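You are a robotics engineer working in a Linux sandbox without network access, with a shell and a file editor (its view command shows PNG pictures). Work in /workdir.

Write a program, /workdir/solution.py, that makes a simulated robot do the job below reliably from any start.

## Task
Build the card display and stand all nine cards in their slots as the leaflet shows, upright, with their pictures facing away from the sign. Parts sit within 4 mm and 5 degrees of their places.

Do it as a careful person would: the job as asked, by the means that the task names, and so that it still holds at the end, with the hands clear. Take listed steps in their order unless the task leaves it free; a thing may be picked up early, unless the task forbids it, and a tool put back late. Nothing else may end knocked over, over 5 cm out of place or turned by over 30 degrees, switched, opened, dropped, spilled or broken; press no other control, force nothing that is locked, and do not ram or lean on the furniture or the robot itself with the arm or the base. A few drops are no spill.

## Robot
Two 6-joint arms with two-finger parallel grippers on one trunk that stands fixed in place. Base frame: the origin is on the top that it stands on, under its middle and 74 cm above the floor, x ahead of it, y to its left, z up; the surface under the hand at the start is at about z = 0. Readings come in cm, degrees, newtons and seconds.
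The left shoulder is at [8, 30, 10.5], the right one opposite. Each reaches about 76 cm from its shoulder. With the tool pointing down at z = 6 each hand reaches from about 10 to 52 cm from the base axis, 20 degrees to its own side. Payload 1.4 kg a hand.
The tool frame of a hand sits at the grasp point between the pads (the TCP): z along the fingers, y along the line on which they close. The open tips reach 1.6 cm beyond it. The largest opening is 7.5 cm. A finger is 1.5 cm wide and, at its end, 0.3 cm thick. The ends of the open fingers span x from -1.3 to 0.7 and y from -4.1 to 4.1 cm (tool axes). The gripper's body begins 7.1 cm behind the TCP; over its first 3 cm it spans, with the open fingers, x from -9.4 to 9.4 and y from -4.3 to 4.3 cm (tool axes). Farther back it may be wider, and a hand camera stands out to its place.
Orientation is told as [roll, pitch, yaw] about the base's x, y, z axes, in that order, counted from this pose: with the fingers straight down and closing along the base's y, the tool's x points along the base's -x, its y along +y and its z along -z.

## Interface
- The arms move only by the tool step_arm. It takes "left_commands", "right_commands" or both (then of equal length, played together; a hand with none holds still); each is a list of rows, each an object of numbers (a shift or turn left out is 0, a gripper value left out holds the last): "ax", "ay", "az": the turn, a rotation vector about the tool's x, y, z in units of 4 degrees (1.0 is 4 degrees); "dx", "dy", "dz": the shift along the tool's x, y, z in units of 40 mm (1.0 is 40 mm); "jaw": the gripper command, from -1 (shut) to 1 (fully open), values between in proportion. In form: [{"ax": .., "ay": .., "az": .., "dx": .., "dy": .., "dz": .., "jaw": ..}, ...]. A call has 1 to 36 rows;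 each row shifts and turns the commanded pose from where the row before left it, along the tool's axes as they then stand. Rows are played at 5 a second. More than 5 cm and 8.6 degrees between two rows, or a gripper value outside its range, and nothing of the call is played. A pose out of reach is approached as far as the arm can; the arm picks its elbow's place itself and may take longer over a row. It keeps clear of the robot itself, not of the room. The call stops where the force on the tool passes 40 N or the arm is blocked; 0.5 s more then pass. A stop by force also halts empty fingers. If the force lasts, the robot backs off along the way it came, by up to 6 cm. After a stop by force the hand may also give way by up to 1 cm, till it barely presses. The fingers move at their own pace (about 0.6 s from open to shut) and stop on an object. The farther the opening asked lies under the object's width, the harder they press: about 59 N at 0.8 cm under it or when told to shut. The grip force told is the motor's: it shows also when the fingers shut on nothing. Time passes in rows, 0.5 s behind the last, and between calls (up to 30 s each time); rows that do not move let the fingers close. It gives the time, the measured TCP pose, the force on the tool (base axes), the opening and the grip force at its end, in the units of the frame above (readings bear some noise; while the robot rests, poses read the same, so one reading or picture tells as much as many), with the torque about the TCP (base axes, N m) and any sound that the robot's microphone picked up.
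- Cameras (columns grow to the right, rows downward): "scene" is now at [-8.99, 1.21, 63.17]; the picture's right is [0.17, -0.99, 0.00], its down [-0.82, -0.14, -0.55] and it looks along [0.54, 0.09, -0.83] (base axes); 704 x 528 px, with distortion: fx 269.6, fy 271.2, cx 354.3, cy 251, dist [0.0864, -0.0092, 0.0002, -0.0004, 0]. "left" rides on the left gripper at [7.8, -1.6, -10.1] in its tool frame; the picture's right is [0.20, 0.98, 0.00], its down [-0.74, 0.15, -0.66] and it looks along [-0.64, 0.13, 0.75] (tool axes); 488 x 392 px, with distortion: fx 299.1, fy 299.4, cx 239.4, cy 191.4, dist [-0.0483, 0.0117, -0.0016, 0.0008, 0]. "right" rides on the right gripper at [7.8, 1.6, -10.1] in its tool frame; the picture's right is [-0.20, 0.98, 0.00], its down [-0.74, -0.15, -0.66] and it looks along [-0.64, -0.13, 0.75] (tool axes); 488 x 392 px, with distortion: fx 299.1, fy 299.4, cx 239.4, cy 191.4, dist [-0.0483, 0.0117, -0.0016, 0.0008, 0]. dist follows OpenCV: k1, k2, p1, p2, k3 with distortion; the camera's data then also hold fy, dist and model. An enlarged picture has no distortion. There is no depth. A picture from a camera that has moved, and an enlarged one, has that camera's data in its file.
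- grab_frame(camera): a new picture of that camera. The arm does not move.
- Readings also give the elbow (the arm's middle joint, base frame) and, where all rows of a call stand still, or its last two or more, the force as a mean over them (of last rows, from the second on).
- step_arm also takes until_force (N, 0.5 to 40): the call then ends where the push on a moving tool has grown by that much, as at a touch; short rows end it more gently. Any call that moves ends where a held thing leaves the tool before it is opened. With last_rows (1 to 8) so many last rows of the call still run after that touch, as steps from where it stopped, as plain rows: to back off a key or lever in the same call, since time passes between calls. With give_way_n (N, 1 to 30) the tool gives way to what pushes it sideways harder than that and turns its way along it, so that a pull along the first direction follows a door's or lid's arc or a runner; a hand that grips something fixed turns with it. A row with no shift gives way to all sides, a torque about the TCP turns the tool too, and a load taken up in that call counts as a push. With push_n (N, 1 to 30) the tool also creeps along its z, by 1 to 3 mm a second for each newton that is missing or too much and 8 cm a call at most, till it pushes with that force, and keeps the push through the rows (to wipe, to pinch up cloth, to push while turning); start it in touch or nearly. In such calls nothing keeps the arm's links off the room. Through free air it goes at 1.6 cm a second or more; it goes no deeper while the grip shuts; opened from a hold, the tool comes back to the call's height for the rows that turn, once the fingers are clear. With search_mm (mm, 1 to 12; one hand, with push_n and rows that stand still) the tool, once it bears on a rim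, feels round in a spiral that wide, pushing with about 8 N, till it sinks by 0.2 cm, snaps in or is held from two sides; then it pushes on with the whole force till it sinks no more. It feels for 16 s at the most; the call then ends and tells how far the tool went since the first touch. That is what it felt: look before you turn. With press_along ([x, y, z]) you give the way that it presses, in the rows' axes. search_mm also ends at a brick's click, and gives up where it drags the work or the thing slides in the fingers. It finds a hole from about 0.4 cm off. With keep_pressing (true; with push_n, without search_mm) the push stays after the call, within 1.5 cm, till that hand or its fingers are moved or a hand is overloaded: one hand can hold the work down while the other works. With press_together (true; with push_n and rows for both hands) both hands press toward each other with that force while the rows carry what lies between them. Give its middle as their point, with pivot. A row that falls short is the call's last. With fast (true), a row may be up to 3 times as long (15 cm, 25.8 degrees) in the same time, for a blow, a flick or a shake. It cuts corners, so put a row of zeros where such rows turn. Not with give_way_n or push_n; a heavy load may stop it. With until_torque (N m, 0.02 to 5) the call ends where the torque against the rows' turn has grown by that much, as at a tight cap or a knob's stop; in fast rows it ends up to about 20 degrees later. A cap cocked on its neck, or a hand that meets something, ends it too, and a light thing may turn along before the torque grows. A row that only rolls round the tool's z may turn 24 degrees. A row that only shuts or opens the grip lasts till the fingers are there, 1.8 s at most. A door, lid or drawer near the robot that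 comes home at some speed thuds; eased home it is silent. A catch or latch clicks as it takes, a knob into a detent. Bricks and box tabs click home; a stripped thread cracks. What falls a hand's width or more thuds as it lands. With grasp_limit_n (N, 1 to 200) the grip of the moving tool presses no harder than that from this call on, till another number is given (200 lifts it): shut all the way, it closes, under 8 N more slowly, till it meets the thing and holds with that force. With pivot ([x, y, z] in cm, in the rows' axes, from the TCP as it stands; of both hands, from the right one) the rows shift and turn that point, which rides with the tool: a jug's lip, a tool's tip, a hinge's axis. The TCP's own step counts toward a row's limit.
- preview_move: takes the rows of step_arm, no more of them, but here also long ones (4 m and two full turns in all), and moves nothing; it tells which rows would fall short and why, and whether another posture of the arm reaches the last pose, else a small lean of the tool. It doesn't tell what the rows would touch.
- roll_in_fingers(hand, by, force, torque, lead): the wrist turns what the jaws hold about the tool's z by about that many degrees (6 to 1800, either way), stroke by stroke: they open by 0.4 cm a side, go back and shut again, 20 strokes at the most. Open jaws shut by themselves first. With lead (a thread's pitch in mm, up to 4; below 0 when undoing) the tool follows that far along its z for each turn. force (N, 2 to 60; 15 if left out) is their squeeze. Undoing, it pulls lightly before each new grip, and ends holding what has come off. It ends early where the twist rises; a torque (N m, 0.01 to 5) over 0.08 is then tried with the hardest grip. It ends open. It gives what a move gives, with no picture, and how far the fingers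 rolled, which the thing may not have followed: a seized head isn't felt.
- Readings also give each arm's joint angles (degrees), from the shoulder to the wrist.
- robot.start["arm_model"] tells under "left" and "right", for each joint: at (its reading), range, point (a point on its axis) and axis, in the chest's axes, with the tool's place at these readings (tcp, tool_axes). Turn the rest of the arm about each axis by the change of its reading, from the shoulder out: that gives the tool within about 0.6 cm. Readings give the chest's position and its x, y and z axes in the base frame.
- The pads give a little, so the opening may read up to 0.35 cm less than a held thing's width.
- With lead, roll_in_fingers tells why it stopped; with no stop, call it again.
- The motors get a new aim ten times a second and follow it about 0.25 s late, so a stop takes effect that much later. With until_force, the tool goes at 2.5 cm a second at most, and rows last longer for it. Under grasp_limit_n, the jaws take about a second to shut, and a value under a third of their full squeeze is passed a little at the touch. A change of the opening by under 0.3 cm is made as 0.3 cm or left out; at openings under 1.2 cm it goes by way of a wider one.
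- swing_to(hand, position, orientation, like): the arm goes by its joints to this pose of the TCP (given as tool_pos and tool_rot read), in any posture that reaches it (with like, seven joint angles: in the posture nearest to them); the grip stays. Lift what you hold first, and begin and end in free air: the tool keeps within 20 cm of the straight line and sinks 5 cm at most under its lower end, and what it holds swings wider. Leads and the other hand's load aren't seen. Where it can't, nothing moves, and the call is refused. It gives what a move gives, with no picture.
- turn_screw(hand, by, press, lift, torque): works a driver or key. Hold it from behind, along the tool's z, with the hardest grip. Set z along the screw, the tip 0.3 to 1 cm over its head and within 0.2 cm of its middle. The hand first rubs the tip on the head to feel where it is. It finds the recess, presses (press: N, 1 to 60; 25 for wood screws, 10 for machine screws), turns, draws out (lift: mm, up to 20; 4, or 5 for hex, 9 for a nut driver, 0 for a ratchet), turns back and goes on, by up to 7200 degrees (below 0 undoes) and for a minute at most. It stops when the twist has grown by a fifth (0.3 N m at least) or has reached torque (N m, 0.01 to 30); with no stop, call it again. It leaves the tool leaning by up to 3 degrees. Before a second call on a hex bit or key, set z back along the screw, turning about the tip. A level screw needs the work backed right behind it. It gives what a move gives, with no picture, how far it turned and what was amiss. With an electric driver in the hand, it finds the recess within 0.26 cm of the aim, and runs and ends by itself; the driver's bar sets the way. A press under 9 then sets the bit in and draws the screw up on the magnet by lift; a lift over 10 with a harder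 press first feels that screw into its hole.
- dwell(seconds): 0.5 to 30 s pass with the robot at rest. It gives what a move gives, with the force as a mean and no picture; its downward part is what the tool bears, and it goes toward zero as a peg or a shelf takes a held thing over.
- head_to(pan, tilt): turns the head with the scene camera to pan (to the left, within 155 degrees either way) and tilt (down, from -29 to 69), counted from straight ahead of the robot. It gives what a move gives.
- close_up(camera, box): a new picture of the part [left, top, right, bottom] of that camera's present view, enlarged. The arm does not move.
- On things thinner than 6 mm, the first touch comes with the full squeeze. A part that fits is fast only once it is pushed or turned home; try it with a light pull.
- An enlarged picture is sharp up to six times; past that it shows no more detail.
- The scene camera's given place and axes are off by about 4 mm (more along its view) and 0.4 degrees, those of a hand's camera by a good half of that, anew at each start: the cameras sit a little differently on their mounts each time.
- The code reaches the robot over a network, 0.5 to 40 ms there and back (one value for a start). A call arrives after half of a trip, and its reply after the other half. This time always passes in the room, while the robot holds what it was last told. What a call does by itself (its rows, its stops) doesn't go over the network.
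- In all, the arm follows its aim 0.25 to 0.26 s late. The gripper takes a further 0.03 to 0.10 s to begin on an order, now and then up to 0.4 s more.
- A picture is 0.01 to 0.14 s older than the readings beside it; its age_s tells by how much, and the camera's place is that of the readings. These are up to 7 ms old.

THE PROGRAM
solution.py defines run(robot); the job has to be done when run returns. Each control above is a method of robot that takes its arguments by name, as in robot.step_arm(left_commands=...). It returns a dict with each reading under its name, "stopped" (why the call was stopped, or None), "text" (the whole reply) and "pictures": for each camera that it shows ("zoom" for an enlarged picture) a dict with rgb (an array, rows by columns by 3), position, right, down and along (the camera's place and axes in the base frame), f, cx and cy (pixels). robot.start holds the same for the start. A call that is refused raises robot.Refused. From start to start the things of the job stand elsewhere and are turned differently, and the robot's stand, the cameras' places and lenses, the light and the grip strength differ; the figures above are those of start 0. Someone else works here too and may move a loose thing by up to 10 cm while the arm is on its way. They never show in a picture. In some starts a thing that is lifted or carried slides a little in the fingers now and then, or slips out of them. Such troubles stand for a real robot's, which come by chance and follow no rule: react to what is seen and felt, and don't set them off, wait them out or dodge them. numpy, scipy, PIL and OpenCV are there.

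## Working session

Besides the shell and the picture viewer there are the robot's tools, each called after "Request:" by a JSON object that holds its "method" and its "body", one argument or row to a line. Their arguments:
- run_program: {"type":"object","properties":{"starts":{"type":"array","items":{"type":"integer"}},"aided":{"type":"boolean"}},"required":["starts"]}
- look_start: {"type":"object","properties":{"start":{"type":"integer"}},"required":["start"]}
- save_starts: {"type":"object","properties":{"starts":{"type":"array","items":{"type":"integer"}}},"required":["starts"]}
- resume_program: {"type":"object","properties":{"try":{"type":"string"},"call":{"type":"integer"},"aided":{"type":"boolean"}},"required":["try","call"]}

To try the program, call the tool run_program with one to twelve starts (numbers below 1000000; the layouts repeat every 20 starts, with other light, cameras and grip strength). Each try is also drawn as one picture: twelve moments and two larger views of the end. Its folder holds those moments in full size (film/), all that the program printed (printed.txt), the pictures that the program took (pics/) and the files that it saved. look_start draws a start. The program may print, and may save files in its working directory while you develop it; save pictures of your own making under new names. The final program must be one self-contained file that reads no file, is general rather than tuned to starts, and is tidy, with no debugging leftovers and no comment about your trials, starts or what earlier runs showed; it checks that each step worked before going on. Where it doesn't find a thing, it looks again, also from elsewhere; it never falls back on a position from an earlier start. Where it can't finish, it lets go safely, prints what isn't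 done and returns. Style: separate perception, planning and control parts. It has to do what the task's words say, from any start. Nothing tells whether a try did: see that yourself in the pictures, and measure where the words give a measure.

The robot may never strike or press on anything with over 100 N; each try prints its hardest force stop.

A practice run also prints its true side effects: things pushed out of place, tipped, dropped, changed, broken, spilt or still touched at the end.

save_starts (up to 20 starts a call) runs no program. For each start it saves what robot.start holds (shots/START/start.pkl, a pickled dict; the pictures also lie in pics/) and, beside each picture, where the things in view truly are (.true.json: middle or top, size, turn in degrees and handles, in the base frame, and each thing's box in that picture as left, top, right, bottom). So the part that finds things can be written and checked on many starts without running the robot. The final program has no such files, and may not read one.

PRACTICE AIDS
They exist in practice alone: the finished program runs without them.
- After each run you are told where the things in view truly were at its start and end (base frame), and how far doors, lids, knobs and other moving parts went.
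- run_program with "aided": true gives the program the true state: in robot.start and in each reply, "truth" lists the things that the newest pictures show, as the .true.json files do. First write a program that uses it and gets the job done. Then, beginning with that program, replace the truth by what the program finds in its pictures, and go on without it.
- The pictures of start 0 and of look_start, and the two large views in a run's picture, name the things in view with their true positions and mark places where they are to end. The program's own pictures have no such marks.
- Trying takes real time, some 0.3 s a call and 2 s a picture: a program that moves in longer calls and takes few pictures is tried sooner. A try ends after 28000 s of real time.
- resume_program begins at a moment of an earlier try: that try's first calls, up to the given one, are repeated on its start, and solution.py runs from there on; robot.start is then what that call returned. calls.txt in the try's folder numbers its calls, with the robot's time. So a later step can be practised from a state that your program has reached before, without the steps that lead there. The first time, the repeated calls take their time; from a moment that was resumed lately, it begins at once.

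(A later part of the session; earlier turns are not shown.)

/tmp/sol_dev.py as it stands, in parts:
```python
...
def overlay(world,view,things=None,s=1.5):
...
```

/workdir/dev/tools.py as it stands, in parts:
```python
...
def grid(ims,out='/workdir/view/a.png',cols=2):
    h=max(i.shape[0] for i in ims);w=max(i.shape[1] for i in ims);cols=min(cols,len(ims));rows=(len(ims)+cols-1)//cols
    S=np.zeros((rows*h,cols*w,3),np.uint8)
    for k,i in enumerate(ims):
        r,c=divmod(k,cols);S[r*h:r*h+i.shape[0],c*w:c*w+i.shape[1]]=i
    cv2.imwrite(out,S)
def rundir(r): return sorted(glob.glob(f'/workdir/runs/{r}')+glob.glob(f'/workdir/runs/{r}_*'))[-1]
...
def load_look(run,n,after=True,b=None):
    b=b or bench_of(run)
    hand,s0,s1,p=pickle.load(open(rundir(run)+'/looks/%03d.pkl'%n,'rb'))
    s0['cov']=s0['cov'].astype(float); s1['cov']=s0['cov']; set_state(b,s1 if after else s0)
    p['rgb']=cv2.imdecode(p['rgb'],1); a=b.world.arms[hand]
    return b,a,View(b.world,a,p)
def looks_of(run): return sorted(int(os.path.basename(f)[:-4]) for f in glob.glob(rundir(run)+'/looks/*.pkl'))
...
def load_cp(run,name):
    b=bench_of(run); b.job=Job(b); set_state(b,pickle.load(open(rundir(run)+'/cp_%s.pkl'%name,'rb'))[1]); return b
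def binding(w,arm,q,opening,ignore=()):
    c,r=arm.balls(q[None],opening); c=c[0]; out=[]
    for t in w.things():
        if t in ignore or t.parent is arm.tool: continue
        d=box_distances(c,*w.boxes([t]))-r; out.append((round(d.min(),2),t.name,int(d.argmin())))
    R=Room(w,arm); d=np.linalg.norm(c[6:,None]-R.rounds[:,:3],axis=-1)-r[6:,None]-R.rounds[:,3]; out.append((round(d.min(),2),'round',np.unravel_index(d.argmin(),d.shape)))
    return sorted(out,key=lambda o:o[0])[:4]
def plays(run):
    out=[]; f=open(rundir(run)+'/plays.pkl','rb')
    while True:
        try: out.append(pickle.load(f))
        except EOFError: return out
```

Request:
{"method": "run_program", "body": {
  "starts": [100,101,102,103,104,105,106,107,108,109,110,111]
}}

```text
start 100: the program ran to its end; ended at 2367 s after 1241 calls; force stops 0; side effects: none; picture: runs/051_start100/film.png
truly, at the start (base frame, cm): display base middle [45.8, -7.0, 2.5], turned -123.0 degrees; stepped side middle [22.7, 22.2, 6.2], turned 135.0 degrees; sign post middle [10.5, 9.3, 10.5], turned 135.0 degrees; stepped side middle [19.9, 25.1, 6.2], turned 135.0 degrees; sign post middle [10.7, 15.6, 10.5], turned 135.0 degrees; display sign middle [61.2, -25.2, 2.8], turned -127.0 degrees; card shelf middle [76.5, -36.7, 1.3], turned -127.0 degrees; red tree card middle [24.9, 15.1, 5.0], turned 135.0 degrees; blue star card middle [29.3, 7.0, 5.0], turned 135.0 degrees; yellow bauble card middle [17.3, 7.4, 5.0], turned 135.0 degrees; card shelf middle [71.3, -32.8, 1.3], turned -127.0 degrees; green heart card middle [36.9, 14.7, 5.0], turned 135.0 degrees; pink snowman card middle [28.8, 18.9, 5.0], turned 135.0 degrees; purple wreath card middle [33.1, 10.8, 5.0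], turned 135.0 degrees; card shelf middle [66.0, -28.8, 1.3], turned -127.0 degrees; orange gift card middle [25.5, 3.2, 5.0], turned 135.0 degrees
truly, at the end (base frame, cm): display base middle [41.3, -16.0, 2.5], turned 51.0 degrees; stepped side middle [35.1, -26.4, 6.3], turned 51.0 degrees; sign post middle [40.8, -4.6, 12.2], turned 34.0 degrees; stepped side middle [50.3, -7.8, 6.3], turned 51.0 degrees; sign post middle [30.0, -17.7, 12.2], turned 17.0 degrees; display sign middle [35.4, -11.2, 21.9], turned 50.0 degrees; card shelf middle [39.2, -14.3, 10.8], turned -129.0 degrees; red tree card middle [41.6, -25.5, 8.7], turned 51.0 degrees; blue star card middle [46.2, -19.8, 8.7], turned 51.0 degrees; yellow bauble card middle [50.9, -14.3, 8.7], turned 51.0 degrees; card shelf middle [42.7, -17.1, 7.8], turned -130.0 degrees; green heart card middle [38.0, -22.7, 11.7], turned 51.0 degrees; pink snowman card middle [42.7, -17.1, 11.7], turned 50.0 degrees; purple wreath card middle [47.5, -11.5, 11.7], turned 50.0 degrees; card shelf middle [46.2, -19.9, 4.8], turned -129.0 degrees; orange gift card middle [34.6, -19.9, 14.7], turned 50.0 degrees
undone 0 []

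start 101: the program ran to its end; ended at 2098 s after 1115 calls; force stops 0; side effects: none; picture: runs/051_start101/film.png
truly, at the start (base frame, cm): display base middle [43.4, -8.4, 2.5], turned 133.0 degrees; stepped side middle [22.6, 22.3, 6.2], turned 135.0 degrees; sign post middle [10.3, 9.4, 10.5], turned 135.0 degrees; stepped side middle [19.7, 25.1, 6.2], turned 135.0 degrees; sign post middle [10.5, 15.6, 10.5], turned 135.0 degrees; display sign middle [61.3, -20.8, 2.8], turned -138.0 degrees; card shelf middle [74.3, -35.0, 1.3], turned -138.0 degrees; red tree card middle [24.7, 15.1, 5.0], turned 135.0 degrees; blue star card middle [29.1, 7.0, 5.0], turned 135.0 degrees; yellow bauble card middle [17.1, 7.5, 5.0], turned 135.0 degrees; card shelf middle [69.8, -30.1, 1.3], turned -138.0 degrees; green heart card middle [36.7, 14.6, 5.0], turned 135.0 degrees; pink snowman card middle [28.6, 18.9, 5.0], turned 135.0 degrees; purple wreath card middle [32.9, 10.8, 5.0], turned 135.0 degrees; card shelf middle [65.4, -25.2, 1.3], turned -138.0 degrees; orange gift card middle [25.2, 3.2, 5.0], turned 135.0 degrees
truly, at the end (base frame, cm): display base middle [40.3, -14.9, 2.5], turned 54.0 degrees; stepped side middle [34.6, -25.6, 6.3], turned 54.0 degrees; sign post middle [39.2, -3.6, 12.2], turned 37.0 degrees; stepped side middle [48.8, -6.2, 6.3], turned 54.0 degrees; sign post middle [29.2, -17.3, 12.2], turned -7.0 degrees; display sign middle [34.2, -10.4, 21.9], turned 54.0 degrees; card shelf middle [38.0, -13.2, 10.8], turned -126.0 degrees; red tree card middle [41.2, -24.5, 8.7], turned 54.0 degrees; blue star card middle [45.3, -18.7, 8.7], turned 54.0 degrees; yellow bauble card middle [49.5, -12.7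, 8.7], turned 54.0 degrees; card shelf middle [41.7, -15.9, 7.8], turned -126.0 degrees; green heart card middle [37.4, -21.8, 11.7], turned 54.0 degrees; pink snowman card middle [41.8, -15.8, 11.7], turned 54.0 degrees; purple wreath card middle [46.1, -10.1, 11.7], turned 54.0 degrees; card shelf middle [45.3, -18.6, 4.8], turned -126.0 degrees; orange gift card middle [33.8, -19.1, 14.7], turned 54.0 degrees
undone 0 []

start 102: the program ran to its end; ended at 2440 s after 1234 calls; force stops 0; side effects: none; picture: runs/051_start102/film.png
truly, at the start (base frame, cm): display base middle [42.0, -10.4, 2.5], turned 139.0 degrees; stepped side middle [22.6, 22.3, 6.2], turned 135.0 degrees; sign post middle [10.3, 9.4, 10.5], turned 135.0 degrees; stepped side middle [19.7, 25.1, 6.2], turned 135.0 degrees; sign post middle [10.5, 15.6, 10.5], turned 135.0 degrees; display sign middle [61.3, -21.2, 2.8], turned -140.0 degrees; card shelf middle [73.7, -35.9, 1.3], turned -140.0 degrees; red tree card middle [24.7, 15.1, 5.0], turned 135.0 degrees; blue star card middle [29.1, 7.0, 5.0], turned 135.0 degrees; yellow bauble card middle [17.1, 7.5, 5.0], turned 135.0 degrees; card shelf middle [69.4, -30.8, 1.3], turned -140.0 degrees; green heart card middle [36.7, 14.6, 5.0], turned 135.0 degrees; pink snowman card middle [28.6, 18.9, 5.0], turned 135.0 degrees; purple wreath card middle [32.9, 10.8, 5.0], turned 135.0 degrees; card shelf middle [65.2, -25.8, 1.3], turned -140.0 degrees; orange gift card middle [25.2, 3.2, 5.0], turned 135.0 degrees
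truly, at the end (base frame, cm): display base middle [40.3, -15.6, 2.5], turned 54.0 degrees; stepped side middle [48.8, -7.0, 6.3], turned 54.0 degrees; sign post middle [39.2, -4.3, 12.2], turned 39.0 degrees; stepped side middle [34.5, -26.3, 6.3], turned 54.0 degrees; sign post middle [29.1, -17.9, 12.2], turned 85.0 degrees; display sign middle [34.1, -11.1, 21.9], turned 54.0 degrees; card shelf middle [38.1, -14.0, 10.8], turned -127.0 degrees; red tree card middle [41.0, -25.1, 8.7], turned 54.0 degrees; blue star card middle [45.3, -19.3, 8.7], turned 53.0 degrees; yellow bauble card middle [49.6, -13.4, 8.7], turned 53.0 degrees; card shelf middle [41.7, -16.7, 7.8], turned -127.0 degrees; green heart card middle [37.5, -22.5, 11.7], turned 53.0 degrees; pink snowman card middle [41.8, -16.6, 11.7], turned 53.0 degrees; purple wreath card middle [46.2, -10.7, 11.7], turned 53.0 degrees; card shelf middle [45.3, -19.3, 4.8], turned -127.0 degrees; orange gift card middle [33.8, -19.8, 14.7], turned 53.0 degrees
undone 0 []

start 103: the program ran to its end; ended at 2164 s after 1123 calls; force stops 0; side effects: none; picture: runs/051_start103/film.png
truly, at the start (base frame, cm): display base middle [43.7, -9.5, 2.5], turned 136.0 degrees; stepped side middle [22.2, 22.7, 6.2], turned 141.0 degrees; sign post middle [11.3, 8.7, 10.5], turned 141.0 degrees; stepped side middle [19.1, 25.3, 6.2], turned 141.0 degrees; sign post middle [10.9, 14.9, 10.5], turned 141.0 degrees; display sign middle [59.2, -23.2, 2.8], turned -131.0 degrees; card shelf middle [73.7, -35.9, 1.3], turned -131.0 degrees; red tree card middle [25.1, 15.9, 5.0], turned 141.0 degrees; blue star card middle [30.2, 8.2, 5.0], turned 141.0 degrees; yellow bauble card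 middle [18.3, 7.5, 5.0], turned 141.0 degrees; card shelf middle [68.7, -31.6, 1.3], turned -131.0 degrees; green heart card middle [37.1, 16.6, 5.0], turned 141.0 degrees; pink snowman card middle [28.5, 20.1, 5.0], turned 141.0 degrees; purple wreath card middle [33.7, 12.4, 5.0], turned 141.0 degrees; card shelf middle [63.7, -27.2, 1.3], turned -131.0 degrees; orange gift card middle [26.8, 4.0, 5.0], turned 141.0 degrees
truly, at the end (base frame, cm): display base middle [40.5, -15.8, 2.5], turned 53.0 degrees; stepped side middle [34.7, -26.5, 6.3], turned 53.0 degrees; sign post middle [39.5, -4.5, 12.2], turned 38.0 degrees; stepped side middle [49.0, -7.2, 6.3], turned 53.0 degrees; sign post middle [29.3, -18.1, 12.2], turned 22.0 degrees; display sign middle [34.3, -11.3, 21.9], turned 53.0 degrees; card shelf middle [38.2, -14.2, 10.8], turned -126.0 degrees; red tree card middle [41.3, -25.3, 8.7], turned 54.0 degrees; blue star card middle [45.5, -19.6, 8.7], turned 54.0 degrees; yellow bauble card middle [50.0, -13.6, 8.7], turned 54.0 degrees; card shelf middle [41.8, -16.9, 7.8], turned -126.0 degrees; green heart card middle [37.6, -22.7, 11.7], turned 54.0 degrees; pink snowman card middle [41.8, -16.8, 11.7], turned 54.0 degrees; purple wreath card middle [46.1, -10.9, 11.7], turned 54.0 degrees; card shelf middle [45.5, -19.5, 4.8], turned -126.0 degrees; orange gift card middle [33.9, -20.0, 14.7], turned 54.0 degrees
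undone 0 []

start 104: the program ran to its end; ended at 2035 s after 1050 calls; force stops 0; side effects: none; picture: runs/051_start104/film.png
truly, at the start (base frame, cm): display base middle [45.9, -8.6, 2.5], turned 25.0 degrees; stepped side middle [22.6, 22.3, 6.2], turned 135.0 degrees; sign post middle [10.3, 9.4, 10.5], turned 135.0 degrees; stepped side middle [19.7, 25.1, 6.2], turned 135.0 degrees; sign post middle [10.5, 15.6, 10.5], turned 135.0 degrees; display sign middle [60.7, -23.0, 2.8], turned -138.0 degrees; card shelf middle [73.5, -37.3, 1.3], turned -138.0 degrees; red tree card middle [24.7, 15.1, 5.0], turned 135.0 degrees; blue star card middle [29.1, 7.0, 5.0], turned 135.0 degrees; yellow bauble card middle [17.1, 7.5, 5.0], turned 135.0 degrees; card shelf middle [69.1, -32.3, 1.3], turned -138.0 degrees; green heart card middle [36.7, 14.6, 5.0], turned 135.0 degrees; pink snowman card middle [28.6, 18.9, 5.0], turned 135.0 degrees; purple wreath card middle [32.9, 10.8, 5.0], turned 135.0 degrees; card shelf middle [64.7, -27.4, 1.3], turned -138.0 degrees; orange gift card middle [25.2, 3.2, 5.0], turned 135.0 degrees
truly, at the end (base frame, cm): display base middle [41.1, -16.1, 2.5], turned 50.0 degrees; stepped side middle [50.1, -8.0, 6.3], turned 50.0 degrees; sign post middle [40.8, -4.7, 12.2], turned 38.0 degrees; stepped side middle [34.7, -26.3, 6.3], turned 50.0 degrees; sign post middle [29.8, -17.7, 12.2], turned 7.0 degrees; display sign middle [35.3, -11.2, 21.9], turned 50.0 degrees; card shelf middle [38.9, -14.2, 10.8], turned -130.0 degrees; red tree card middle [41.1, -25.7, 8.7], turned 50.0 degrees; blue star card middle [45.7, -20.1, 8.7], turned 50.0 degrees; yellow bauble card middle [50.5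, -14.5, 8.7], turned 51.0 degrees; card shelf middle [42.4, -17.2, 7.8], turned -130.0 degrees; green heart card middle [37.7, -22.8, 11.7], turned 51.0 degrees; pink snowman card middle [42.3, -17.3, 11.7], turned 50.0 degrees; purple wreath card middle [47.1, -11.5, 11.7], turned 50.0 degrees; card shelf middle [45.8, -20.1, 4.8], turned -130.0 degrees; orange gift card middle [34.2, -20.0, 14.7], turned 50.0 degrees
undone 0 []

start 105: the program ran to its end; ended at 2006 s after 1035 calls; force stops 0; side effects: none; picture: runs/051_start105/film.png
truly, at the start (base frame, cm): display base middle [43.1, -9.2, 2.5], turned 136.0 degrees; stepped side middle [22.6, 22.3, 6.2], turned 135.0 degrees; sign post middle [10.3, 9.4, 10.5], turned 135.0 degrees; stepped side middle [19.7, 25.1, 6.2], turned 135.0 degrees; sign post middle [10.5, 15.6, 10.5], turned 135.0 degrees; display sign middle [59.7, -22.3, 2.8], turned -138.0 degrees; card shelf middle [72.5, -36.6, 1.3], turned -138.0 degrees; red tree card middle [24.7, 15.1, 5.0], turned 135.0 degrees; blue star card middle [29.1, 7.0, 5.0], turned 135.0 degrees; yellow bauble card middle [17.1, 7.5, 5.0], turned 135.0 degrees; card shelf middle [68.1, -31.7, 1.3], turned -138.0 degrees; green heart card middle [36.7, 14.6, 5.0], turned 135.0 degrees; pink snowman card middle [28.6, 18.9, 5.0], turned 135.0 degrees; purple wreath card middle [32.9, 10.8, 5.0], turned 135.0 degrees; card shelf middle [63.7, -26.7, 1.3], turned -138.0 degrees; orange gift card middle [25.2, 3.2, 5.0], turned 135.0 degrees
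truly, at the end (base frame, cm): display base middle [40.6, -15.8, 2.5], turned 53.0 degrees; stepped side middle [34.8, -26.4, 6.3], turned 53.0 degrees; sign post middle [39.6, -4.4, 12.2], turned 38.0 degrees; stepped side middle [49.3, -7.2, 6.3], turned 53.0 degrees; sign post middle [29.4, -18.0, 12.2], turned 88.0 degrees; display sign middle [34.6, -11.2, 21.9], turned 53.0 degrees; card shelf middle [38.5, -14.1, 10.8], turned -127.0 degrees; red tree card middle [41.2, -25.4, 8.7], turned 53.0 degrees; blue star card middle [45.7, -19.5, 8.7], turned 53.0 degrees; yellow bauble card middle [50.1, -13.7, 8.7], turned 53.0 degrees; card shelf middle [42.0, -16.8, 7.8], turned -127.0 degrees; green heart card middle [37.7, -22.6, 11.7], turned 53.0 degrees; pink snowman card middle [42.1, -16.8, 11.7], turned 53.0 degrees; purple wreath card middle [46.5, -10.9, 11.7], turned 53.0 degrees; card shelf middle [45.7, -19.5, 4.8], turned -127.0 degrees; orange gift card middle [34.0, -19.8, 14.7], turned 53.0 degrees
undone 0 []

start 106: the program ran to its end; ended at 2136 s after 1131 calls; force stops 0; side effects: none; picture: runs/051_start106/film.png
truly, at the start (base frame, cm): display base middle [46.1, -7.5, 2.5], turned 125.0 degrees; stepped side middle [22.6, 22.3, 6.2], turned 135.0 degrees; sign post middle [10.3, 9.4, 10.5], turned 135.0 degrees; stepped side middle [19.7, 25.1, 6.2], turned 135.0 degrees; sign post middle [10.5, 15.6, 10.5], turned 135.0 degrees; display sign middle [62.5, -23.4, 2.8], turned -142.0 degrees; card shelf middle [74.4, -38.5, 1.3], turned -142.0 degrees; red tree card middle [24.7, 15.1, 5.0], turned 135.0 degrees; blue star card middle [29.1, 7.0, 5.0], turned 135.0 degrees; yellow bauble card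 middle [17.1, 7.5, 5.0], turned 135.0 degrees; card shelf middle [70.3, -33.3, 1.3], turned -142.0 degrees; green heart card middle [36.7, 14.6, 5.0], turned 135.0 degrees; pink snowman card middle [28.6, 18.9, 5.0], turned 135.0 degrees; purple wreath card middle [32.9, 10.8, 5.0], turned 135.0 degrees; card shelf middle [66.2, -28.1, 1.3], turned -142.0 degrees; orange gift card middle [25.2, 3.2, 5.0], turned 135.0 degrees
truly, at the end (base frame, cm): display base middle [40.4, -16.0, 2.5], turned 53.0 degrees; stepped side middle [49.1, -7.5, 6.3], turned 53.0 degrees; sign post middle [39.5, -4.6, 12.2], turned 54.0 degrees; stepped side middle [34.6, -26.6, 6.3], turned 53.0 degrees; sign post middle [29.2, -18.2, 12.2], turned 85.0 degrees; display sign middle [34.3, -11.4, 21.9], turned 53.0 degrees; card shelf middle [38.2, -14.3, 10.8], turned -127.0 degrees; red tree card middle [41.1, -25.4, 8.7], turned 53.0 degrees; blue star card middle [45.4, -19.7, 8.7], turned 53.0 degrees; yellow bauble card middle [49.9, -13.9, 8.7], turned 53.0 degrees; card shelf middle [41.9, -17.0, 7.8], turned -127.0 degrees; green heart card middle [37.4, -22.9, 11.7], turned 53.0 degrees; pink snowman card middle [41.9, -17.0, 11.7], turned 53.0 degrees; purple wreath card middle [46.4, -11.1, 11.7], turned 53.0 degrees; card shelf middle [45.5, -19.7, 4.8], turned -127.0 degrees; orange gift card middle [33.8, -20.1, 14.7], turned 53.0 degrees
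undone 0 []

start 107: the program ran to its end; ended at 2058 s after 1068 calls; force stops 0; side effects: none; picture: runs/051_start107/film.png
truly, at the start (base frame, cm): display base middle [45.6, -6.1, 2.5], turned 59.0 degrees; stepped side middle [22.6, 22.3, 6.2], turned 135.0 degrees; sign post middle [10.3, 9.4, 10.5], turned 135.0 degrees; stepped side middle [19.7, 25.1, 6.2], turned 135.0 degrees; sign post middle [10.5, 15.6, 10.5], turned 135.0 degrees; display sign middle [61.1, -24.7, 2.8], turned -136.0 degrees; card shelf middle [74.5, -38.5, 1.3], turned -136.0 degrees; red tree card middle [24.7, 15.1, 5.0], turned 135.0 degrees; blue star card middle [29.1, 7.0, 5.0], turned 135.0 degrees; yellow bauble card middle [17.1, 7.5, 5.0], turned 135.0 degrees; card shelf middle [69.9, -33.7, 1.3], turned -136.0 degrees; green heart card middle [36.7, 14.6, 5.0], turned 135.0 degrees; pink snowman card middle [28.6, 18.9, 5.0], turned 135.0 degrees; purple wreath card middle [32.9, 10.8, 5.0], turned 135.0 degrees; card shelf middle [65.3, -29.0, 1.3], turned -136.0 degrees; orange gift card middle [25.2, 3.2, 5.0], turned 135.0 degrees
truly, at the end (base frame, cm): display base middle [40.6, -11.9, 2.5], turned 58.0 degrees; stepped side middle [48.4, -2.6, 6.3], turned 58.0 degrees; sign post middle [38.7, -0.7, 12.2], turned 55.0 degrees; stepped side middle [35.7, -23.0, 6.3], turned 58.0 degrees; sign post middle [29.7, -15.1, 12.2], turned 29.0 degrees; display sign middle [34.2, -7.9, 21.9], turned 58.0 degrees; card shelf middle [38.3, -10.4, 10.8], turned -122.0 degrees; red tree card middle [42.3, -21.4, 8.7], turned 58.0 degrees; blue star card middle [46.0, -15.1, 8.7], turned 59.0 degrees; yellow bauble card middle [49.8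, -9.0, 8.7], turned 58.0 degrees; card shelf middle [42.1, -12.8, 7.8], turned -122.0 degrees; green heart card middle [38.3, -19.0, 11.7], turned 59.0 degrees; pink snowman card middle [42.1, -12.7, 11.7], turned 59.0 degrees; purple wreath card middle [45.9, -6.6, 11.7], turned 59.0 degrees; card shelf middle [45.9, -15.2, 4.8], turned -122.0 degrees; orange gift card middle [34.4, -16.6, 14.7], turned 58.0 degrees
undone 0 []

start 108: the program ran to its end; ended at 2015 s after 1036 calls; force stops 0; side effects: none; picture: runs/051_start108/film.png
truly, at the start (base frame, cm): display base middle [43.1, -10.7, 2.5], turned 129.0 degrees; stepped side middle [22.6, 22.3, 6.2], turned 135.0 degrees; sign post middle [10.3, 9.4, 10.5], turned 135.0 degrees; stepped side middle [19.7, 25.1, 6.2], turned 135.0 degrees; sign post middle [10.5, 15.6, 10.5], turned 135.0 degrees; display sign middle [58.7, -24.0, 2.8], turned -135.0 degrees; card shelf middle [72.3, -37.5, 1.3], turned -135.0 degrees; red tree card middle [24.7, 15.1, 5.0], turned 135.0 degrees; blue star card middle [29.1, 7.0, 5.0], turned 135.0 degrees; yellow bauble card middle [17.1, 7.5, 5.0], turned 135.0 degrees; card shelf middle [67.7, -32.9, 1.3], turned -135.0 degrees; green heart card middle [36.7, 14.6, 5.0], turned 135.0 degrees; pink snowman card middle [28.6, 18.9, 5.0], turned 135.0 degrees; purple wreath card middle [32.9, 10.8, 5.0], turned 135.0 degrees; card shelf middle [63.0, -28.2, 1.3], turned -135.0 degrees; orange gift card middle [25.2, 3.2, 5.0], turned 135.0 degrees
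truly, at the end (base frame, cm): display base middle [40.1, -11.8, 2.5], turned 60.0 degrees; stepped side middle [47.5, -2.2, 6.3], turned 60.0 degrees; sign post middle [37.7, -0.7, 12.2], turned 59.0 degrees; stepped side middle [35.7, -23.1, 6.3], turned 60.0 degrees; sign post middle [29.3, -15.5, 12.2], turned 1.0 degrees; display sign middle [33.4, -8.1, 21.9], turned 60.0 degrees; card shelf middle [37.7, -10.4, 10.8], turned -119.0 degrees; red tree card middle [42.0, -21.2, 8.7], turned 61.0 degrees; blue star card middle [45.7, -14.7, 8.7], turned 60.0 degrees; yellow bauble card middle [49.1, -8.6, 8.7], turned 61.0 degrees; card shelf middle [41.7, -12.6, 7.8], turned -120.0 degrees; green heart card middle [38.2, -18.9, 11.7], turned 60.0 degrees; pink snowman card middle [41.7, -12.5, 11.7], turned 61.0 degrees; purple wreath card middle [45.3, -6.2, 11.7], turned 61.0 degrees; card shelf middle [45.6, -14.8, 4.8], turned -120.0 degrees; orange gift card middle [34.2, -16.7, 14.7], turned 61.0 degrees
undone 0 []

start 109: the program ran to its end; ended at 2057 s after 1043 calls; force stops 0; side effects: none; picture: runs/051_start109/film.png
truly, at the start (base frame, cm): display base middle [46.9, -6.6, 2.5], turned 58.0 degrees; stepped side middle [23.1, 22.0, 6.2], turned 138.0 degrees; sign post middle [11.5, 8.5, 10.5], turned 138.0 degrees; stepped side middle [20.2, 24.7, 6.2], turned 138.0 degrees; sign post middle [11.5, 14.7, 10.5], turned 138.0 degrees; display sign middle [62.1, -22.3, 2.8], turned -143.0 degrees; card shelf middle [73.7, -37.6, 1.3], turned -143.0 degrees; red tree card middle [25.7, 14.9, 5.0], turned 138.0 degrees; blue star card middle [30.4, 7.0, 5.0], turned 138.0 degrees; yellow bauble card middle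 [18.4, 6.9, 5.0], turned 138.0 degrees; card shelf middle [69.7, -32.3, 1.3], turned -143.0 degrees; green heart card middle [37.6, 15.1, 5.0], turned 138.0 degrees; pink snowman card middle [29.3, 19.0, 5.0], turned 138.0 degrees; purple wreath card middle [34.0, 11.1, 5.0], turned 138.0 degrees; card shelf middle [65.7, -27.1, 1.3], turned -143.0 degrees; orange gift card middle [26.8, 3.0, 5.0], turned 138.0 degrees
truly, at the end (base frame, cm): display base middle [40.7, -16.1, 2.5], turned 52.0 degrees; stepped side middle [49.4, -7.6, 6.3], turned 52.0 degrees; sign post middle [39.8, -4.7, 12.2], turned 96.0 degrees; stepped side middle [34.7, -26.6, 6.3], turned 52.0 degrees; sign post middle [29.5, -18.1, 12.2], turned 20.0 degrees; display sign middle [34.6, -11.5, 21.9], turned 52.0 degrees; card shelf middle [38.6, -14.4, 10.8], turned -128.0 degrees; red tree card middle [41.2, -25.7, 8.7], turned 53.0 degrees; blue star card middle [45.7, -19.8, 8.7], turned 53.0 degrees; yellow bauble card middle [50.3, -14.1, 8.7], turned 52.0 degrees; card shelf middle [42.2, -17.1, 7.8], turned -128.0 degrees; green heart card middle [37.8, -22.8, 11.7], turned 53.0 degrees; pink snowman card middle [42.3, -17.1, 11.7], turned 52.0 degrees; purple wreath card middle [46.6, -11.3, 11.7], turned 53.0 degrees; card shelf middle [45.7, -19.8, 4.8], turned -128.0 degrees; orange gift card middle [34.2, -20.1, 14.7], turned 52.0 degrees
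undone 0 []

start 110: the program ran to its end; ended at 1985 s after 996 calls; force stops 0; side effects: none; picture: runs/051_start110/film.png
truly, at the start (base frame, cm): display base middle [42.6, -9.6, 2.5], turned 130.0 degrees; stepped side middle [22.6, 22.3, 6.2], turned 135.0 degrees; sign post middle [10.3, 9.4, 10.5], turned 135.0 degrees; stepped side middle [19.7, 25.1, 6.2], turned 135.0 degrees; sign post middle [10.5, 15.6, 10.5], turned 135.0 degrees; display sign middle [61.5, -22.4, 2.8], turned -142.0 degrees; card shelf middle [73.4, -37.5, 1.3], turned -142.0 degrees; red tree card middle [24.7, 15.1, 5.0], turned 135.0 degrees; blue star card middle [29.1, 7.0, 5.0], turned 135.0 degrees; yellow bauble card middle [17.1, 7.5, 5.0], turned 135.0 degrees; card shelf middle [69.3, -32.3, 1.3], turned -142.0 degrees; green heart card middle [36.7, 14.6, 5.0], turned 135.0 degrees; pink snowman card middle [28.6, 18.9, 5.0], turned 135.0 degrees; purple wreath card middle [32.9, 10.8, 5.0], turned 135.0 degrees; card shelf middle [65.2, -27.1, 1.3], turned -142.0 degrees; orange gift card middle [25.2, 3.2, 5.0], turned 135.0 degrees
truly, at the end (base frame, cm): display base middle [40.3, -15.3, 2.5], turned 54.0 degrees; stepped side middle [34.7, -26.0, 6.3], turned 54.0 degrees; sign post middle [39.1, -4.0, 12.2], turned 39.0 degrees; stepped side middle [48.7, -6.5, 6.3], turned 54.0 degrees; sign post middle [29.2, -17.8, 12.2], turned 85.0 degrees; display sign middle [34.1, -10.9, 21.9], turned 54.0 degrees; card shelf middle [38.0, -13.6, 10.8], turned -125.0 degrees; red tree card middle [41.1, -24.9, 8.7], turned 54.0 degrees; blue star card middle [45.2, -18.9, 8.7], turned 55.0 degrees; yellow bauble card middle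 [49.6, -12.9, 8.7], turned 54.0 degrees; card shelf middle [41.7, -16.2, 7.8], turned -125.0 degrees; green heart card middle [37.5, -22.1, 11.7], turned 54.0 degrees; pink snowman card middle [41.7, -16.2, 11.7], turned 55.0 degrees; purple wreath card middle [46.0, -10.3, 11.7], turned 55.0 degrees; card shelf middle [45.3, -18.9, 4.8], turned -126.0 degrees; orange gift card middle [33.6, -19.5, 14.7], turned 55.0 degrees
undone 0 []

start 111: the program ran to its end; ended at 2003 s after 964 calls; force stops 0; side effects: none; picture: runs/051_start111/film.png
truly, at the start (base frame, cm): display base middle [42.0, -9.8, 2.5], turned 132.0 degrees; stepped side middle [22.6, 22.3, 6.2], turned 135.0 degrees; sign post middle [10.3, 9.4, 10.5], turned 135.0 degrees; stepped side middle [19.7, 25.1, 6.2], turned 135.0 degrees; sign post middle [10.5, 15.6, 10.5], turned 135.0 degrees; display sign middle [60.1, -22.4, 2.8], turned -132.0 degrees; card shelf middle [74.4, -35.2, 1.3], turned -132.0 degrees; red tree card middle [24.7, 15.1, 5.0], turned 135.0 degrees; blue star card middle [29.1, 7.0, 5.0], turned 135.0 degrees; yellow bauble card middle [17.1, 7.5, 5.0], turned 135.0 degrees; card shelf middle [69.5, -30.8, 1.3], turned -132.0 degrees; green heart card middle [36.7, 14.6, 5.0], turned 135.0 degrees; pink snowman card middle [28.6, 18.9, 5.0], turned 135.0 degrees; purple wreath card middle [32.9, 10.8, 5.0], turned 135.0 degrees; card shelf middle [64.6, -26.4, 1.3], turned -132.0 degrees; orange gift card middle [25.2, 3.2, 5.0], turned 135.0 degrees
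truly, at the end (base frame, cm): display base middle [40.6, -15.6, 2.5], turned 52.0 degrees; stepped side middle [49.4, -7.2, 6.3], turned 52.0 degrees; sign post middle [39.8, -4.3, 12.2], turned 38.0 degrees; stepped side middle [34.7, -26.2, 6.3], turned 52.0 degrees; sign post middle [29.5, -17.7, 12.2], turned 96.0 degrees; display sign middle [34.6, -11.0, 21.9], turned 52.0 degrees; card shelf middle [38.5, -13.9, 10.8], turned -128.0 degrees; red tree card middle [41.2, -25.1, 8.7], turned 53.0 degrees; blue star card middle [45.6, -19.4, 8.7], turned 52.0 degrees; yellow bauble card middle [50.1, -13.6, 8.7], turned 53.0 degrees; card shelf middle [42.1, -16.6, 7.8], turned -128.0 degrees; green heart card middle [37.8, -22.4, 11.7], turned 52.0 degrees; pink snowman card middle [42.1, -16.6, 11.7], turned 52.0 degrees; purple wreath card middle [46.4, -10.9, 11.7], turned 52.0 degrees; card shelf middle [45.6, -19.4, 4.8], turned -128.0 degrees; orange gift card middle [34.1, -19.6, 14.7], turned 52.0 degrees
undone 0 []
```

```bash
cd /workdir; ls runs/051_start100 | grep -v cp_ | tr '\n' ' '; ls runs/051_start100/film | tr '\n' ' '; echo; grep -E "TROUBLE|!!|^found|reseat" runs/051_start*/log.txt | cut -c6-170; python3 dev/t98.py 051 | sed 's/(?)//g'
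```

```text
calls.txt film film.png log.txt looks pics plays.pkl printed.txt solution.py start.pkl 00_0s.png 01_58s.png 02_127s.png 03_229s.png 04_361s.png 05_572s.png 06_810s.png 07_1058s.png 08_1308s.png 09_1611s.png 10_1989s.png 11_2367s.png 
051_start107/log.txt:found shelf [ 65.99 -28.56   0.34] [0.   0.01 1.  ] 0.0 was [ 68.7  -31.92   0.32] 0.8545019867665627
051_start108/log.txt:TROUBLE Astray the side is not where it should be
051_start108/log.txt:TROUBLE Trouble the right arm finds no way
051_start109/log.txt:TROUBLE Astray the base is not where it should be
051_start109/log.txt:TROUBLE Astray the blue card is not where it should be
051_start110/log.txt:!! miss [ 0.22  1.75  0.3  -0.4   0.57  0.33] [-14.9   47.96  56.86  40.72  53.69 -42.06] 1.8601714819804445 1.9081409694127613
051_start110/log.txt:TROUBLE Stopped the right arm did not arrive
051_start111/log.txt:TROUBLE Trouble the green tray is not where it seemed to be
051_start100 straighten 6 reseat 0 purple 0.24 teal 0.16 right 0.13
051_start101 straighten 5 reseat 0 red 0.19 pink 0.17 left 0.12
051_start102 straighten 6 reseat 0 orange 0.19 pink 0.19 teal 0.17
051_start103 straighten 4 reseat 0 black 0.16 yellow 0.13 right 0.12
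051_start104 straighten 2 reseat 0 teal 0.20 left 0.12 right 0.12
051_start105 straighten 3 reseat 0 purple 0.12 right 0.12 teal 0.11
051_start106 straighten 6 reseat 0 purple 0.19 black 0.16 pink 0.15
051_start107 straighten 2 reseat 0 teal 0.23 red 0.23 left 0.13
051_start108 straighten 1 reseat 0 black 0.21 teal 0.19 orange 0.18
051_start109 straighten 2 reseat 0 pink 0.25 orange 0.22 teal 0.21
051_start110 straighten 1 reseat 0 orange 0.21 purple 0.17 green 0.16
051_start111 straighten 2 reseat 0 green 0.25 teal 0.22 right 0.14
```

View /workdir/runs/051_start107/film.png

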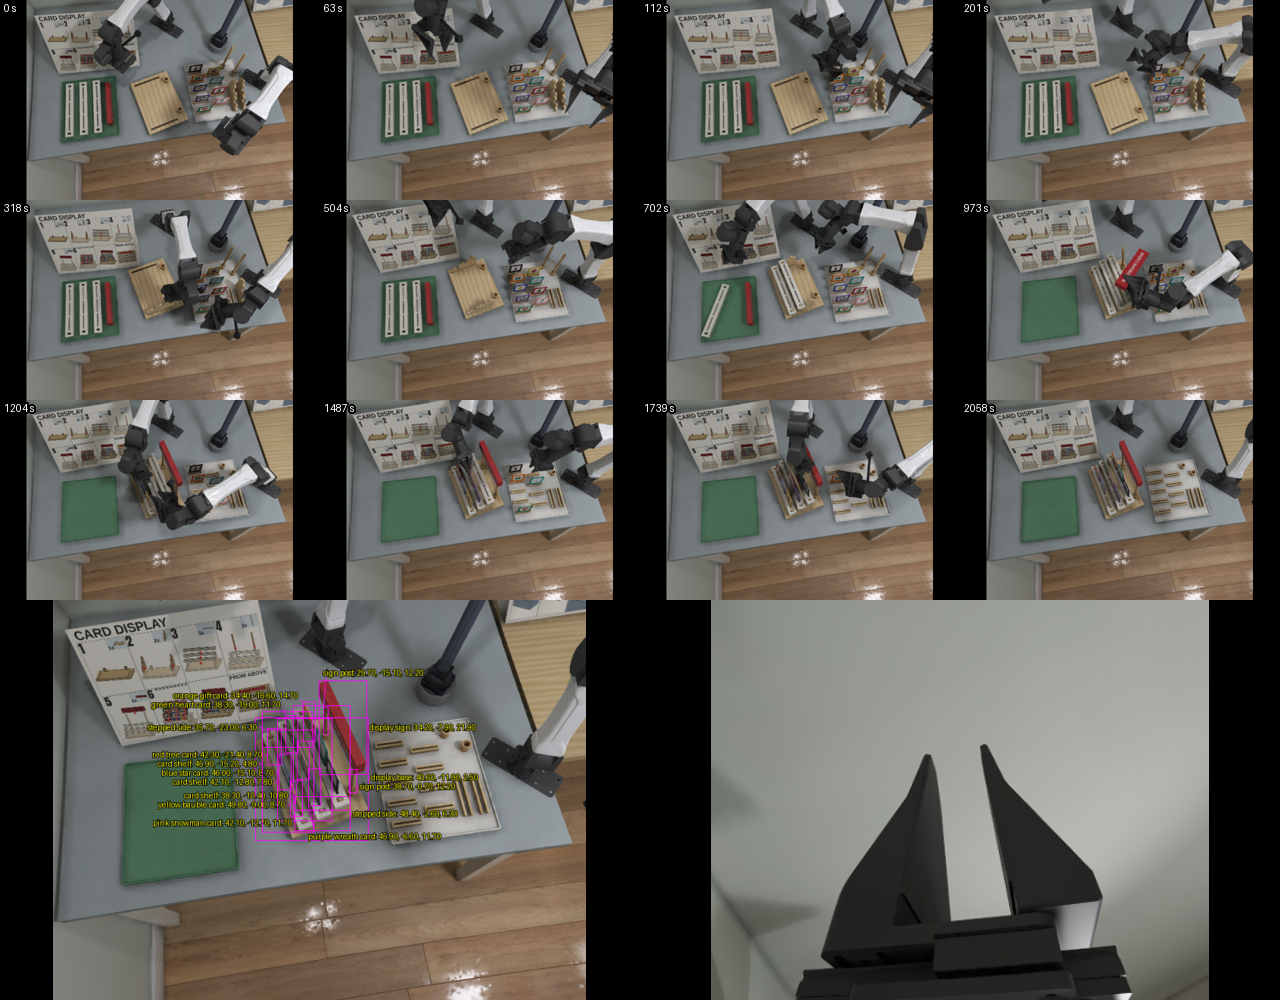

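```bash
cd /workdir; for s in 110 108 109; do echo == $s; grep -B7 -A5 -E "TROUBLE" runs/051_start$s/log.txt | grep -v "doubt \|checkpoint" | cut -c1-190; done
```

```text
== 110
  sits front shelf 0.95 [0.01 0.1  0.  ] [-0.1   0.08 -0.11]
> fill t=65
plan middle shelf -2.39 [('right', array([-3.5 ,  0.  ,  1.95]), array([ 0.74,  0.  , -0.67]))]
> take t=65
    way 2.8 11
!! miss [ 0.22  1.75  0.3  -0.4   0.57  0.33] [-14.9   47.96  56.86  40.72  53.69 -42.06] 1.8601714819804445 1.9081409694127613
TROUBLE Stopped the right arm did not arrive
> fill t=66
plan middle shelf -3.71 [('right', array([-7.  ,  0.  ,  2.25]), array([ 0.67,  0.  , -0.74]))]
rake 525 gap 0.60 slack 15.0 behind 0.75 swing 22 [-0.28  0.5  -0.82]
    way 2.8 8
  [307] look right z1.0 shelf 33/1.00 shelf 182/0.90
== 108
  let go [0.05 0.   0.05] [ 0.7 -0.8 -0.1]
> fill t=53
plan left side -2.28 [('left', array([ 0. , -1. ,  5.3]), array([-0.  ,  0.5 , -0.87])), ('right', array([0. , 5.5, 8.3]), array([ 0.  , -0.91, -0.41]))]
> take t=53
    way 2.8 5
  [165] look left z1.0 white tray 263/0.63
TROUBLE Astray the side is not where it should be
  [169] look left z1.0 base 20/0.64 white tray 547/0.82
> fill t=54
plan left side -2.53 [('left', array([0. , 3.5, 5. ]), array([-0.  ,  0.67, -0.74])), ('right', array([0. , 5.5, 8.3]), array([ 0.  , -0.67, -0.74]))]
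> take t=54
    way 2.8 6
--
   seen [-0.12  0.06  0.03] [-0.2 -0.5  0.7] [0.   0.06]
  let go [-0.13  0.04  0.02] [-0.2 -0.5  0.7]
> fill t=116
plan blue card -1.94 [('right', array([-2.4,  0. ,  3.5]), array([ 0.21,  0.  , -0.98]))]
> take t=116
TROUBLE Trouble the right arm finds no way
> fill t=122
plan blue card -2.23 [('right', array([1.2, 0. , 7.3]), array([ 0.59,  0.  , -0.81]))]
> take t=122
    way 2.8 7
  [578] look right z1.0 white tray 596/0.68
== 109
base at [47.09 -6.66 58.2 ] to [ 40.93 -16.22  51.55] 25.488110810563892
  [70] look right z1.0 base 76/0.95 green tray 13/0.72
  approach right base way 20 moved [0.01 0.   0.  ] match 0.9464052287581698
  wall [ 0.14  0.15 -1.13]
base at [47.08 -6.66 58.2 ] to [ 40.94 -16.23  51.53] 25.481602601364486
  [82] look right z1.0 base 75/0.06X green tray 10/0.00X
TROUBLE Astray the base is not where it should be
  [86] look right z1.0 base 234/0.07X green tray 250/0.97
  [88] look right z1.0 base 214/0.09X white tray 229/0.80 green tray 77/0.72
  [91] look right z1.0 base 178/0.06X white tray 249/0.69 green tray 395/0.94
> set_base t=48
base at [ 41.4  -11.46  64.18] to [ 40.84 -16.1   51.89] 3.371812246478168
--
  let go [ 0.02 -0.    0.03] [-0.4 -0.1  0.1]
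> fill t=126
plan blue card -2.45 [('right', array([1.2, 0. , 7.3]), array([ 0.41,  0.  , -0.91]))]
> take t=127
    way 2.8 7
  [595] look right z1.0 white tray 607/0.54X
TROUBLE Astray the blue card is not where it should be
  [599] look left z1.0 base 121/0.78 white tray 543/0.79
> fill t=129
plan blue card -2.68 [('left', array([2.4, 0. , 7.3]), array([-0.5 , -0.  , -0.87])), ('right', array([-2.4,  0. ,  5.7]), array([ 0.91,  0.  , -0.41]))]
> take t=129
    way 2.8 6
```

```bash
cd /workdir/dev; grep -E "^leaflet|^check" ../runs/051_start110/log.txt | cut -c1-160; cat > t102.py <<'EOF'
from tools import *
run='051_start110'
P=[p for p in plays(run) if 296<=p['n']<=303]
for p in P: print(p['n'],p['hand'],p['by'],p['q'],'cmd',p['c'][-1],'lead',p['lead'],'F',p['force'])
cps=sorted(glob.glob(rundir(run)+'/cp_fill*.pkl'),key=lambda f:int(f.split('fill')[-1][:-4]))
name=[os.path.basename(f)[3:-4] for f in cps if int(f.split('fill')[-1][:-4])<300][-1]
b=load_cp(run,name); q=np.array([-14.9,47.96,56.86,40.72,53.69,-42.06])
print(name,binding(b.world,b.right,q,5.6),binding(b.world,b.right,q+[.22,1.75,.3,-.4,.57,.33],5.6))
ims=[]
for n in [n for n in looks_of(run) if n>=300][:2]:
    b,a,v=load_look(run,n); ims.append(overlay(b.world,v,None,1.2))
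grid(ims)
EOF
python3 t102.py
```

```text
check base [215.6    0.86   0.69  88.35] 0.0 0.0
check white tray [500.     0.67   0.58 109.95] 0.0 0.1
check green tray [465.     0.93   0.8  222.06] 0.0 0.0
leaflet [ 50.37 -49.23 125.86] [ 49.96 -49.31 125.36] (np.float64(98.0), np.float64(0.9776617708254833), np.float64(51.71085354089737))
leaflet [ 49.83 -49.41 125.38] [ 49.89 -49.34 125.39] (np.float64(157.0), np.float64(0.9148930804744647), np.float64(72.98821363449096))
checkpoint get_to_know70 70
checkpoint set_base130 130
checkpoint take138 138
checkpoint hand_over158 158
checkpoint fill197 197
checkpoint take213 213
checkpoint fill252 252
checkpoint take268 268
checkpoint fill298 298
checkpoint take322 322
checkpoint fill342 342
checkpoint take366 366
checkpoint fill386 386
checkpoint take399 399
checkpoint fill422 422
checkpoint take432 432
checkpoint fill460 460
checkpoint take472 472
checkpoint hand_over486 486
checkpoint hand_over505 505
checkpoint fill531 531
checkpoint take546 546
checkpoint fill570 570
checkpoint take580 580
checkpoint fill615 615
checkpoint take626 626
checkpoint fill648 648
checkpoint take671 671
checkpoint fill700 700
checkpoint take708 708
checkpoint hand_over725 725
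checkpoint fill746 746
checkpoint take754 754
checkpoint hand_over769 769
checkpoint fill797 797
checkpoint take811 811
checkpoint fill835 835
checkpoint take846 846
checkpoint fill873 873
checkpoint take884 884
checkpoint fill918 918
checkpoint mend950 950
297 right glide<withdraw [  1.45   4.4  102.32  49.43  61.77 -46.33] cmd [  1.46   4.23 101.73  49.81  61.56 -46.76] lead [ 0.09  0.25  0.19 -0.2   0.09  0.  ] F [-0.9, 1.7, -3.1]
299 left follow<travel [ 24.44  24.42  84.57  44.19  49.55 -93.96] cmd [ 24.33  24.87  84.32  44.27  49.83 -94.2 ] lead [ 0.04  0.17  0.23  0.1  -0.12 -0.1 ] F [-3.1, 1.0, -0.5]
302 right follow<travel [-14.9   47.96  56.86  40.72  53.69 -42.06] cmd [-14.39  50.55  56.79  40.28  54.53 -41.94] lead [ 0.14  0.35 -0.05 -0.26  0.03 -0.01] F [-7.2, 2.1, -0.4]
fill298 [(np.float64(0.96), 'leaflet', 6), (np.float64(4.87), 'shelf', 48), (np.float64(5.13), 'shelf', 46), (np.float64(6.34), 'green tray', 48)] [(np.float64(0.77), 'leaflet', 6), (np.float64(3.18), 'shelf', 48), (np.float64(3.39), 'shelf', 46), (np.float64(4.53), 'green tray', 48)]
```

```bash
cd /workdir/dev; cat t96.py; python3 - <<'EOF'
import cv2,numpy as np,glob
fs=sorted(glob.glob('/workdir/runs/051_start110/film/*.png'))
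print([f.split('/')[-1] for f in fs])
ims=[cv2.imread(fs[k]) for k in (0,4,5,11)]
print(ims[0].shape)
cv2.imwrite('/workdir/view/a.png',np.vstack([np.hstack(ims[:2]),np.hstack(ims[2:])]))
EOF
sed -n '300,304p' ../runs/051_start110/calls.txt | cut -c1-200
```

```text
from tools import *
run=sys.argv[1]; b=bench_of(run); ims=[]
for n in looks_of(run):
    if not int(sys.argv[2])<n<int(sys.argv[3]): continue
    b,arm,v=load_look(run,n,True,b); w=b.world
    sm=Samples(w,v,[b.leaflet],5.0)
    if len(sm.rows)>70:
        s0=w.snapshot(); was=flat_row(b.leaflet.local)
        f=best_fit(w,v,b.leaflet,[b.leaflet.local],spread(0.3,2,1,0.03),0.5)
        print(n,arm.hand,len(sm.rows),f and (round(f.overall,2),(flat_row(b.leaflet.local)-was)/[1,1,DEG]))
        w.restore(s0)
['00_0s.png', '01_68s.png', '02_118s.png', '03_203s.png', '04_325s.png', '05_463s.png', '06_705s.png', '07_923s.png', '08_1140s.png', '09_1406s.png', '10_1646s.png', '11_1985s.png']
(400, 640, 3)
300 592.4 s close_up
301 601.8 s step_arm
302 602.6 s step_arm
303 603.3 s swing_to
304 604.1 s swing_to
```

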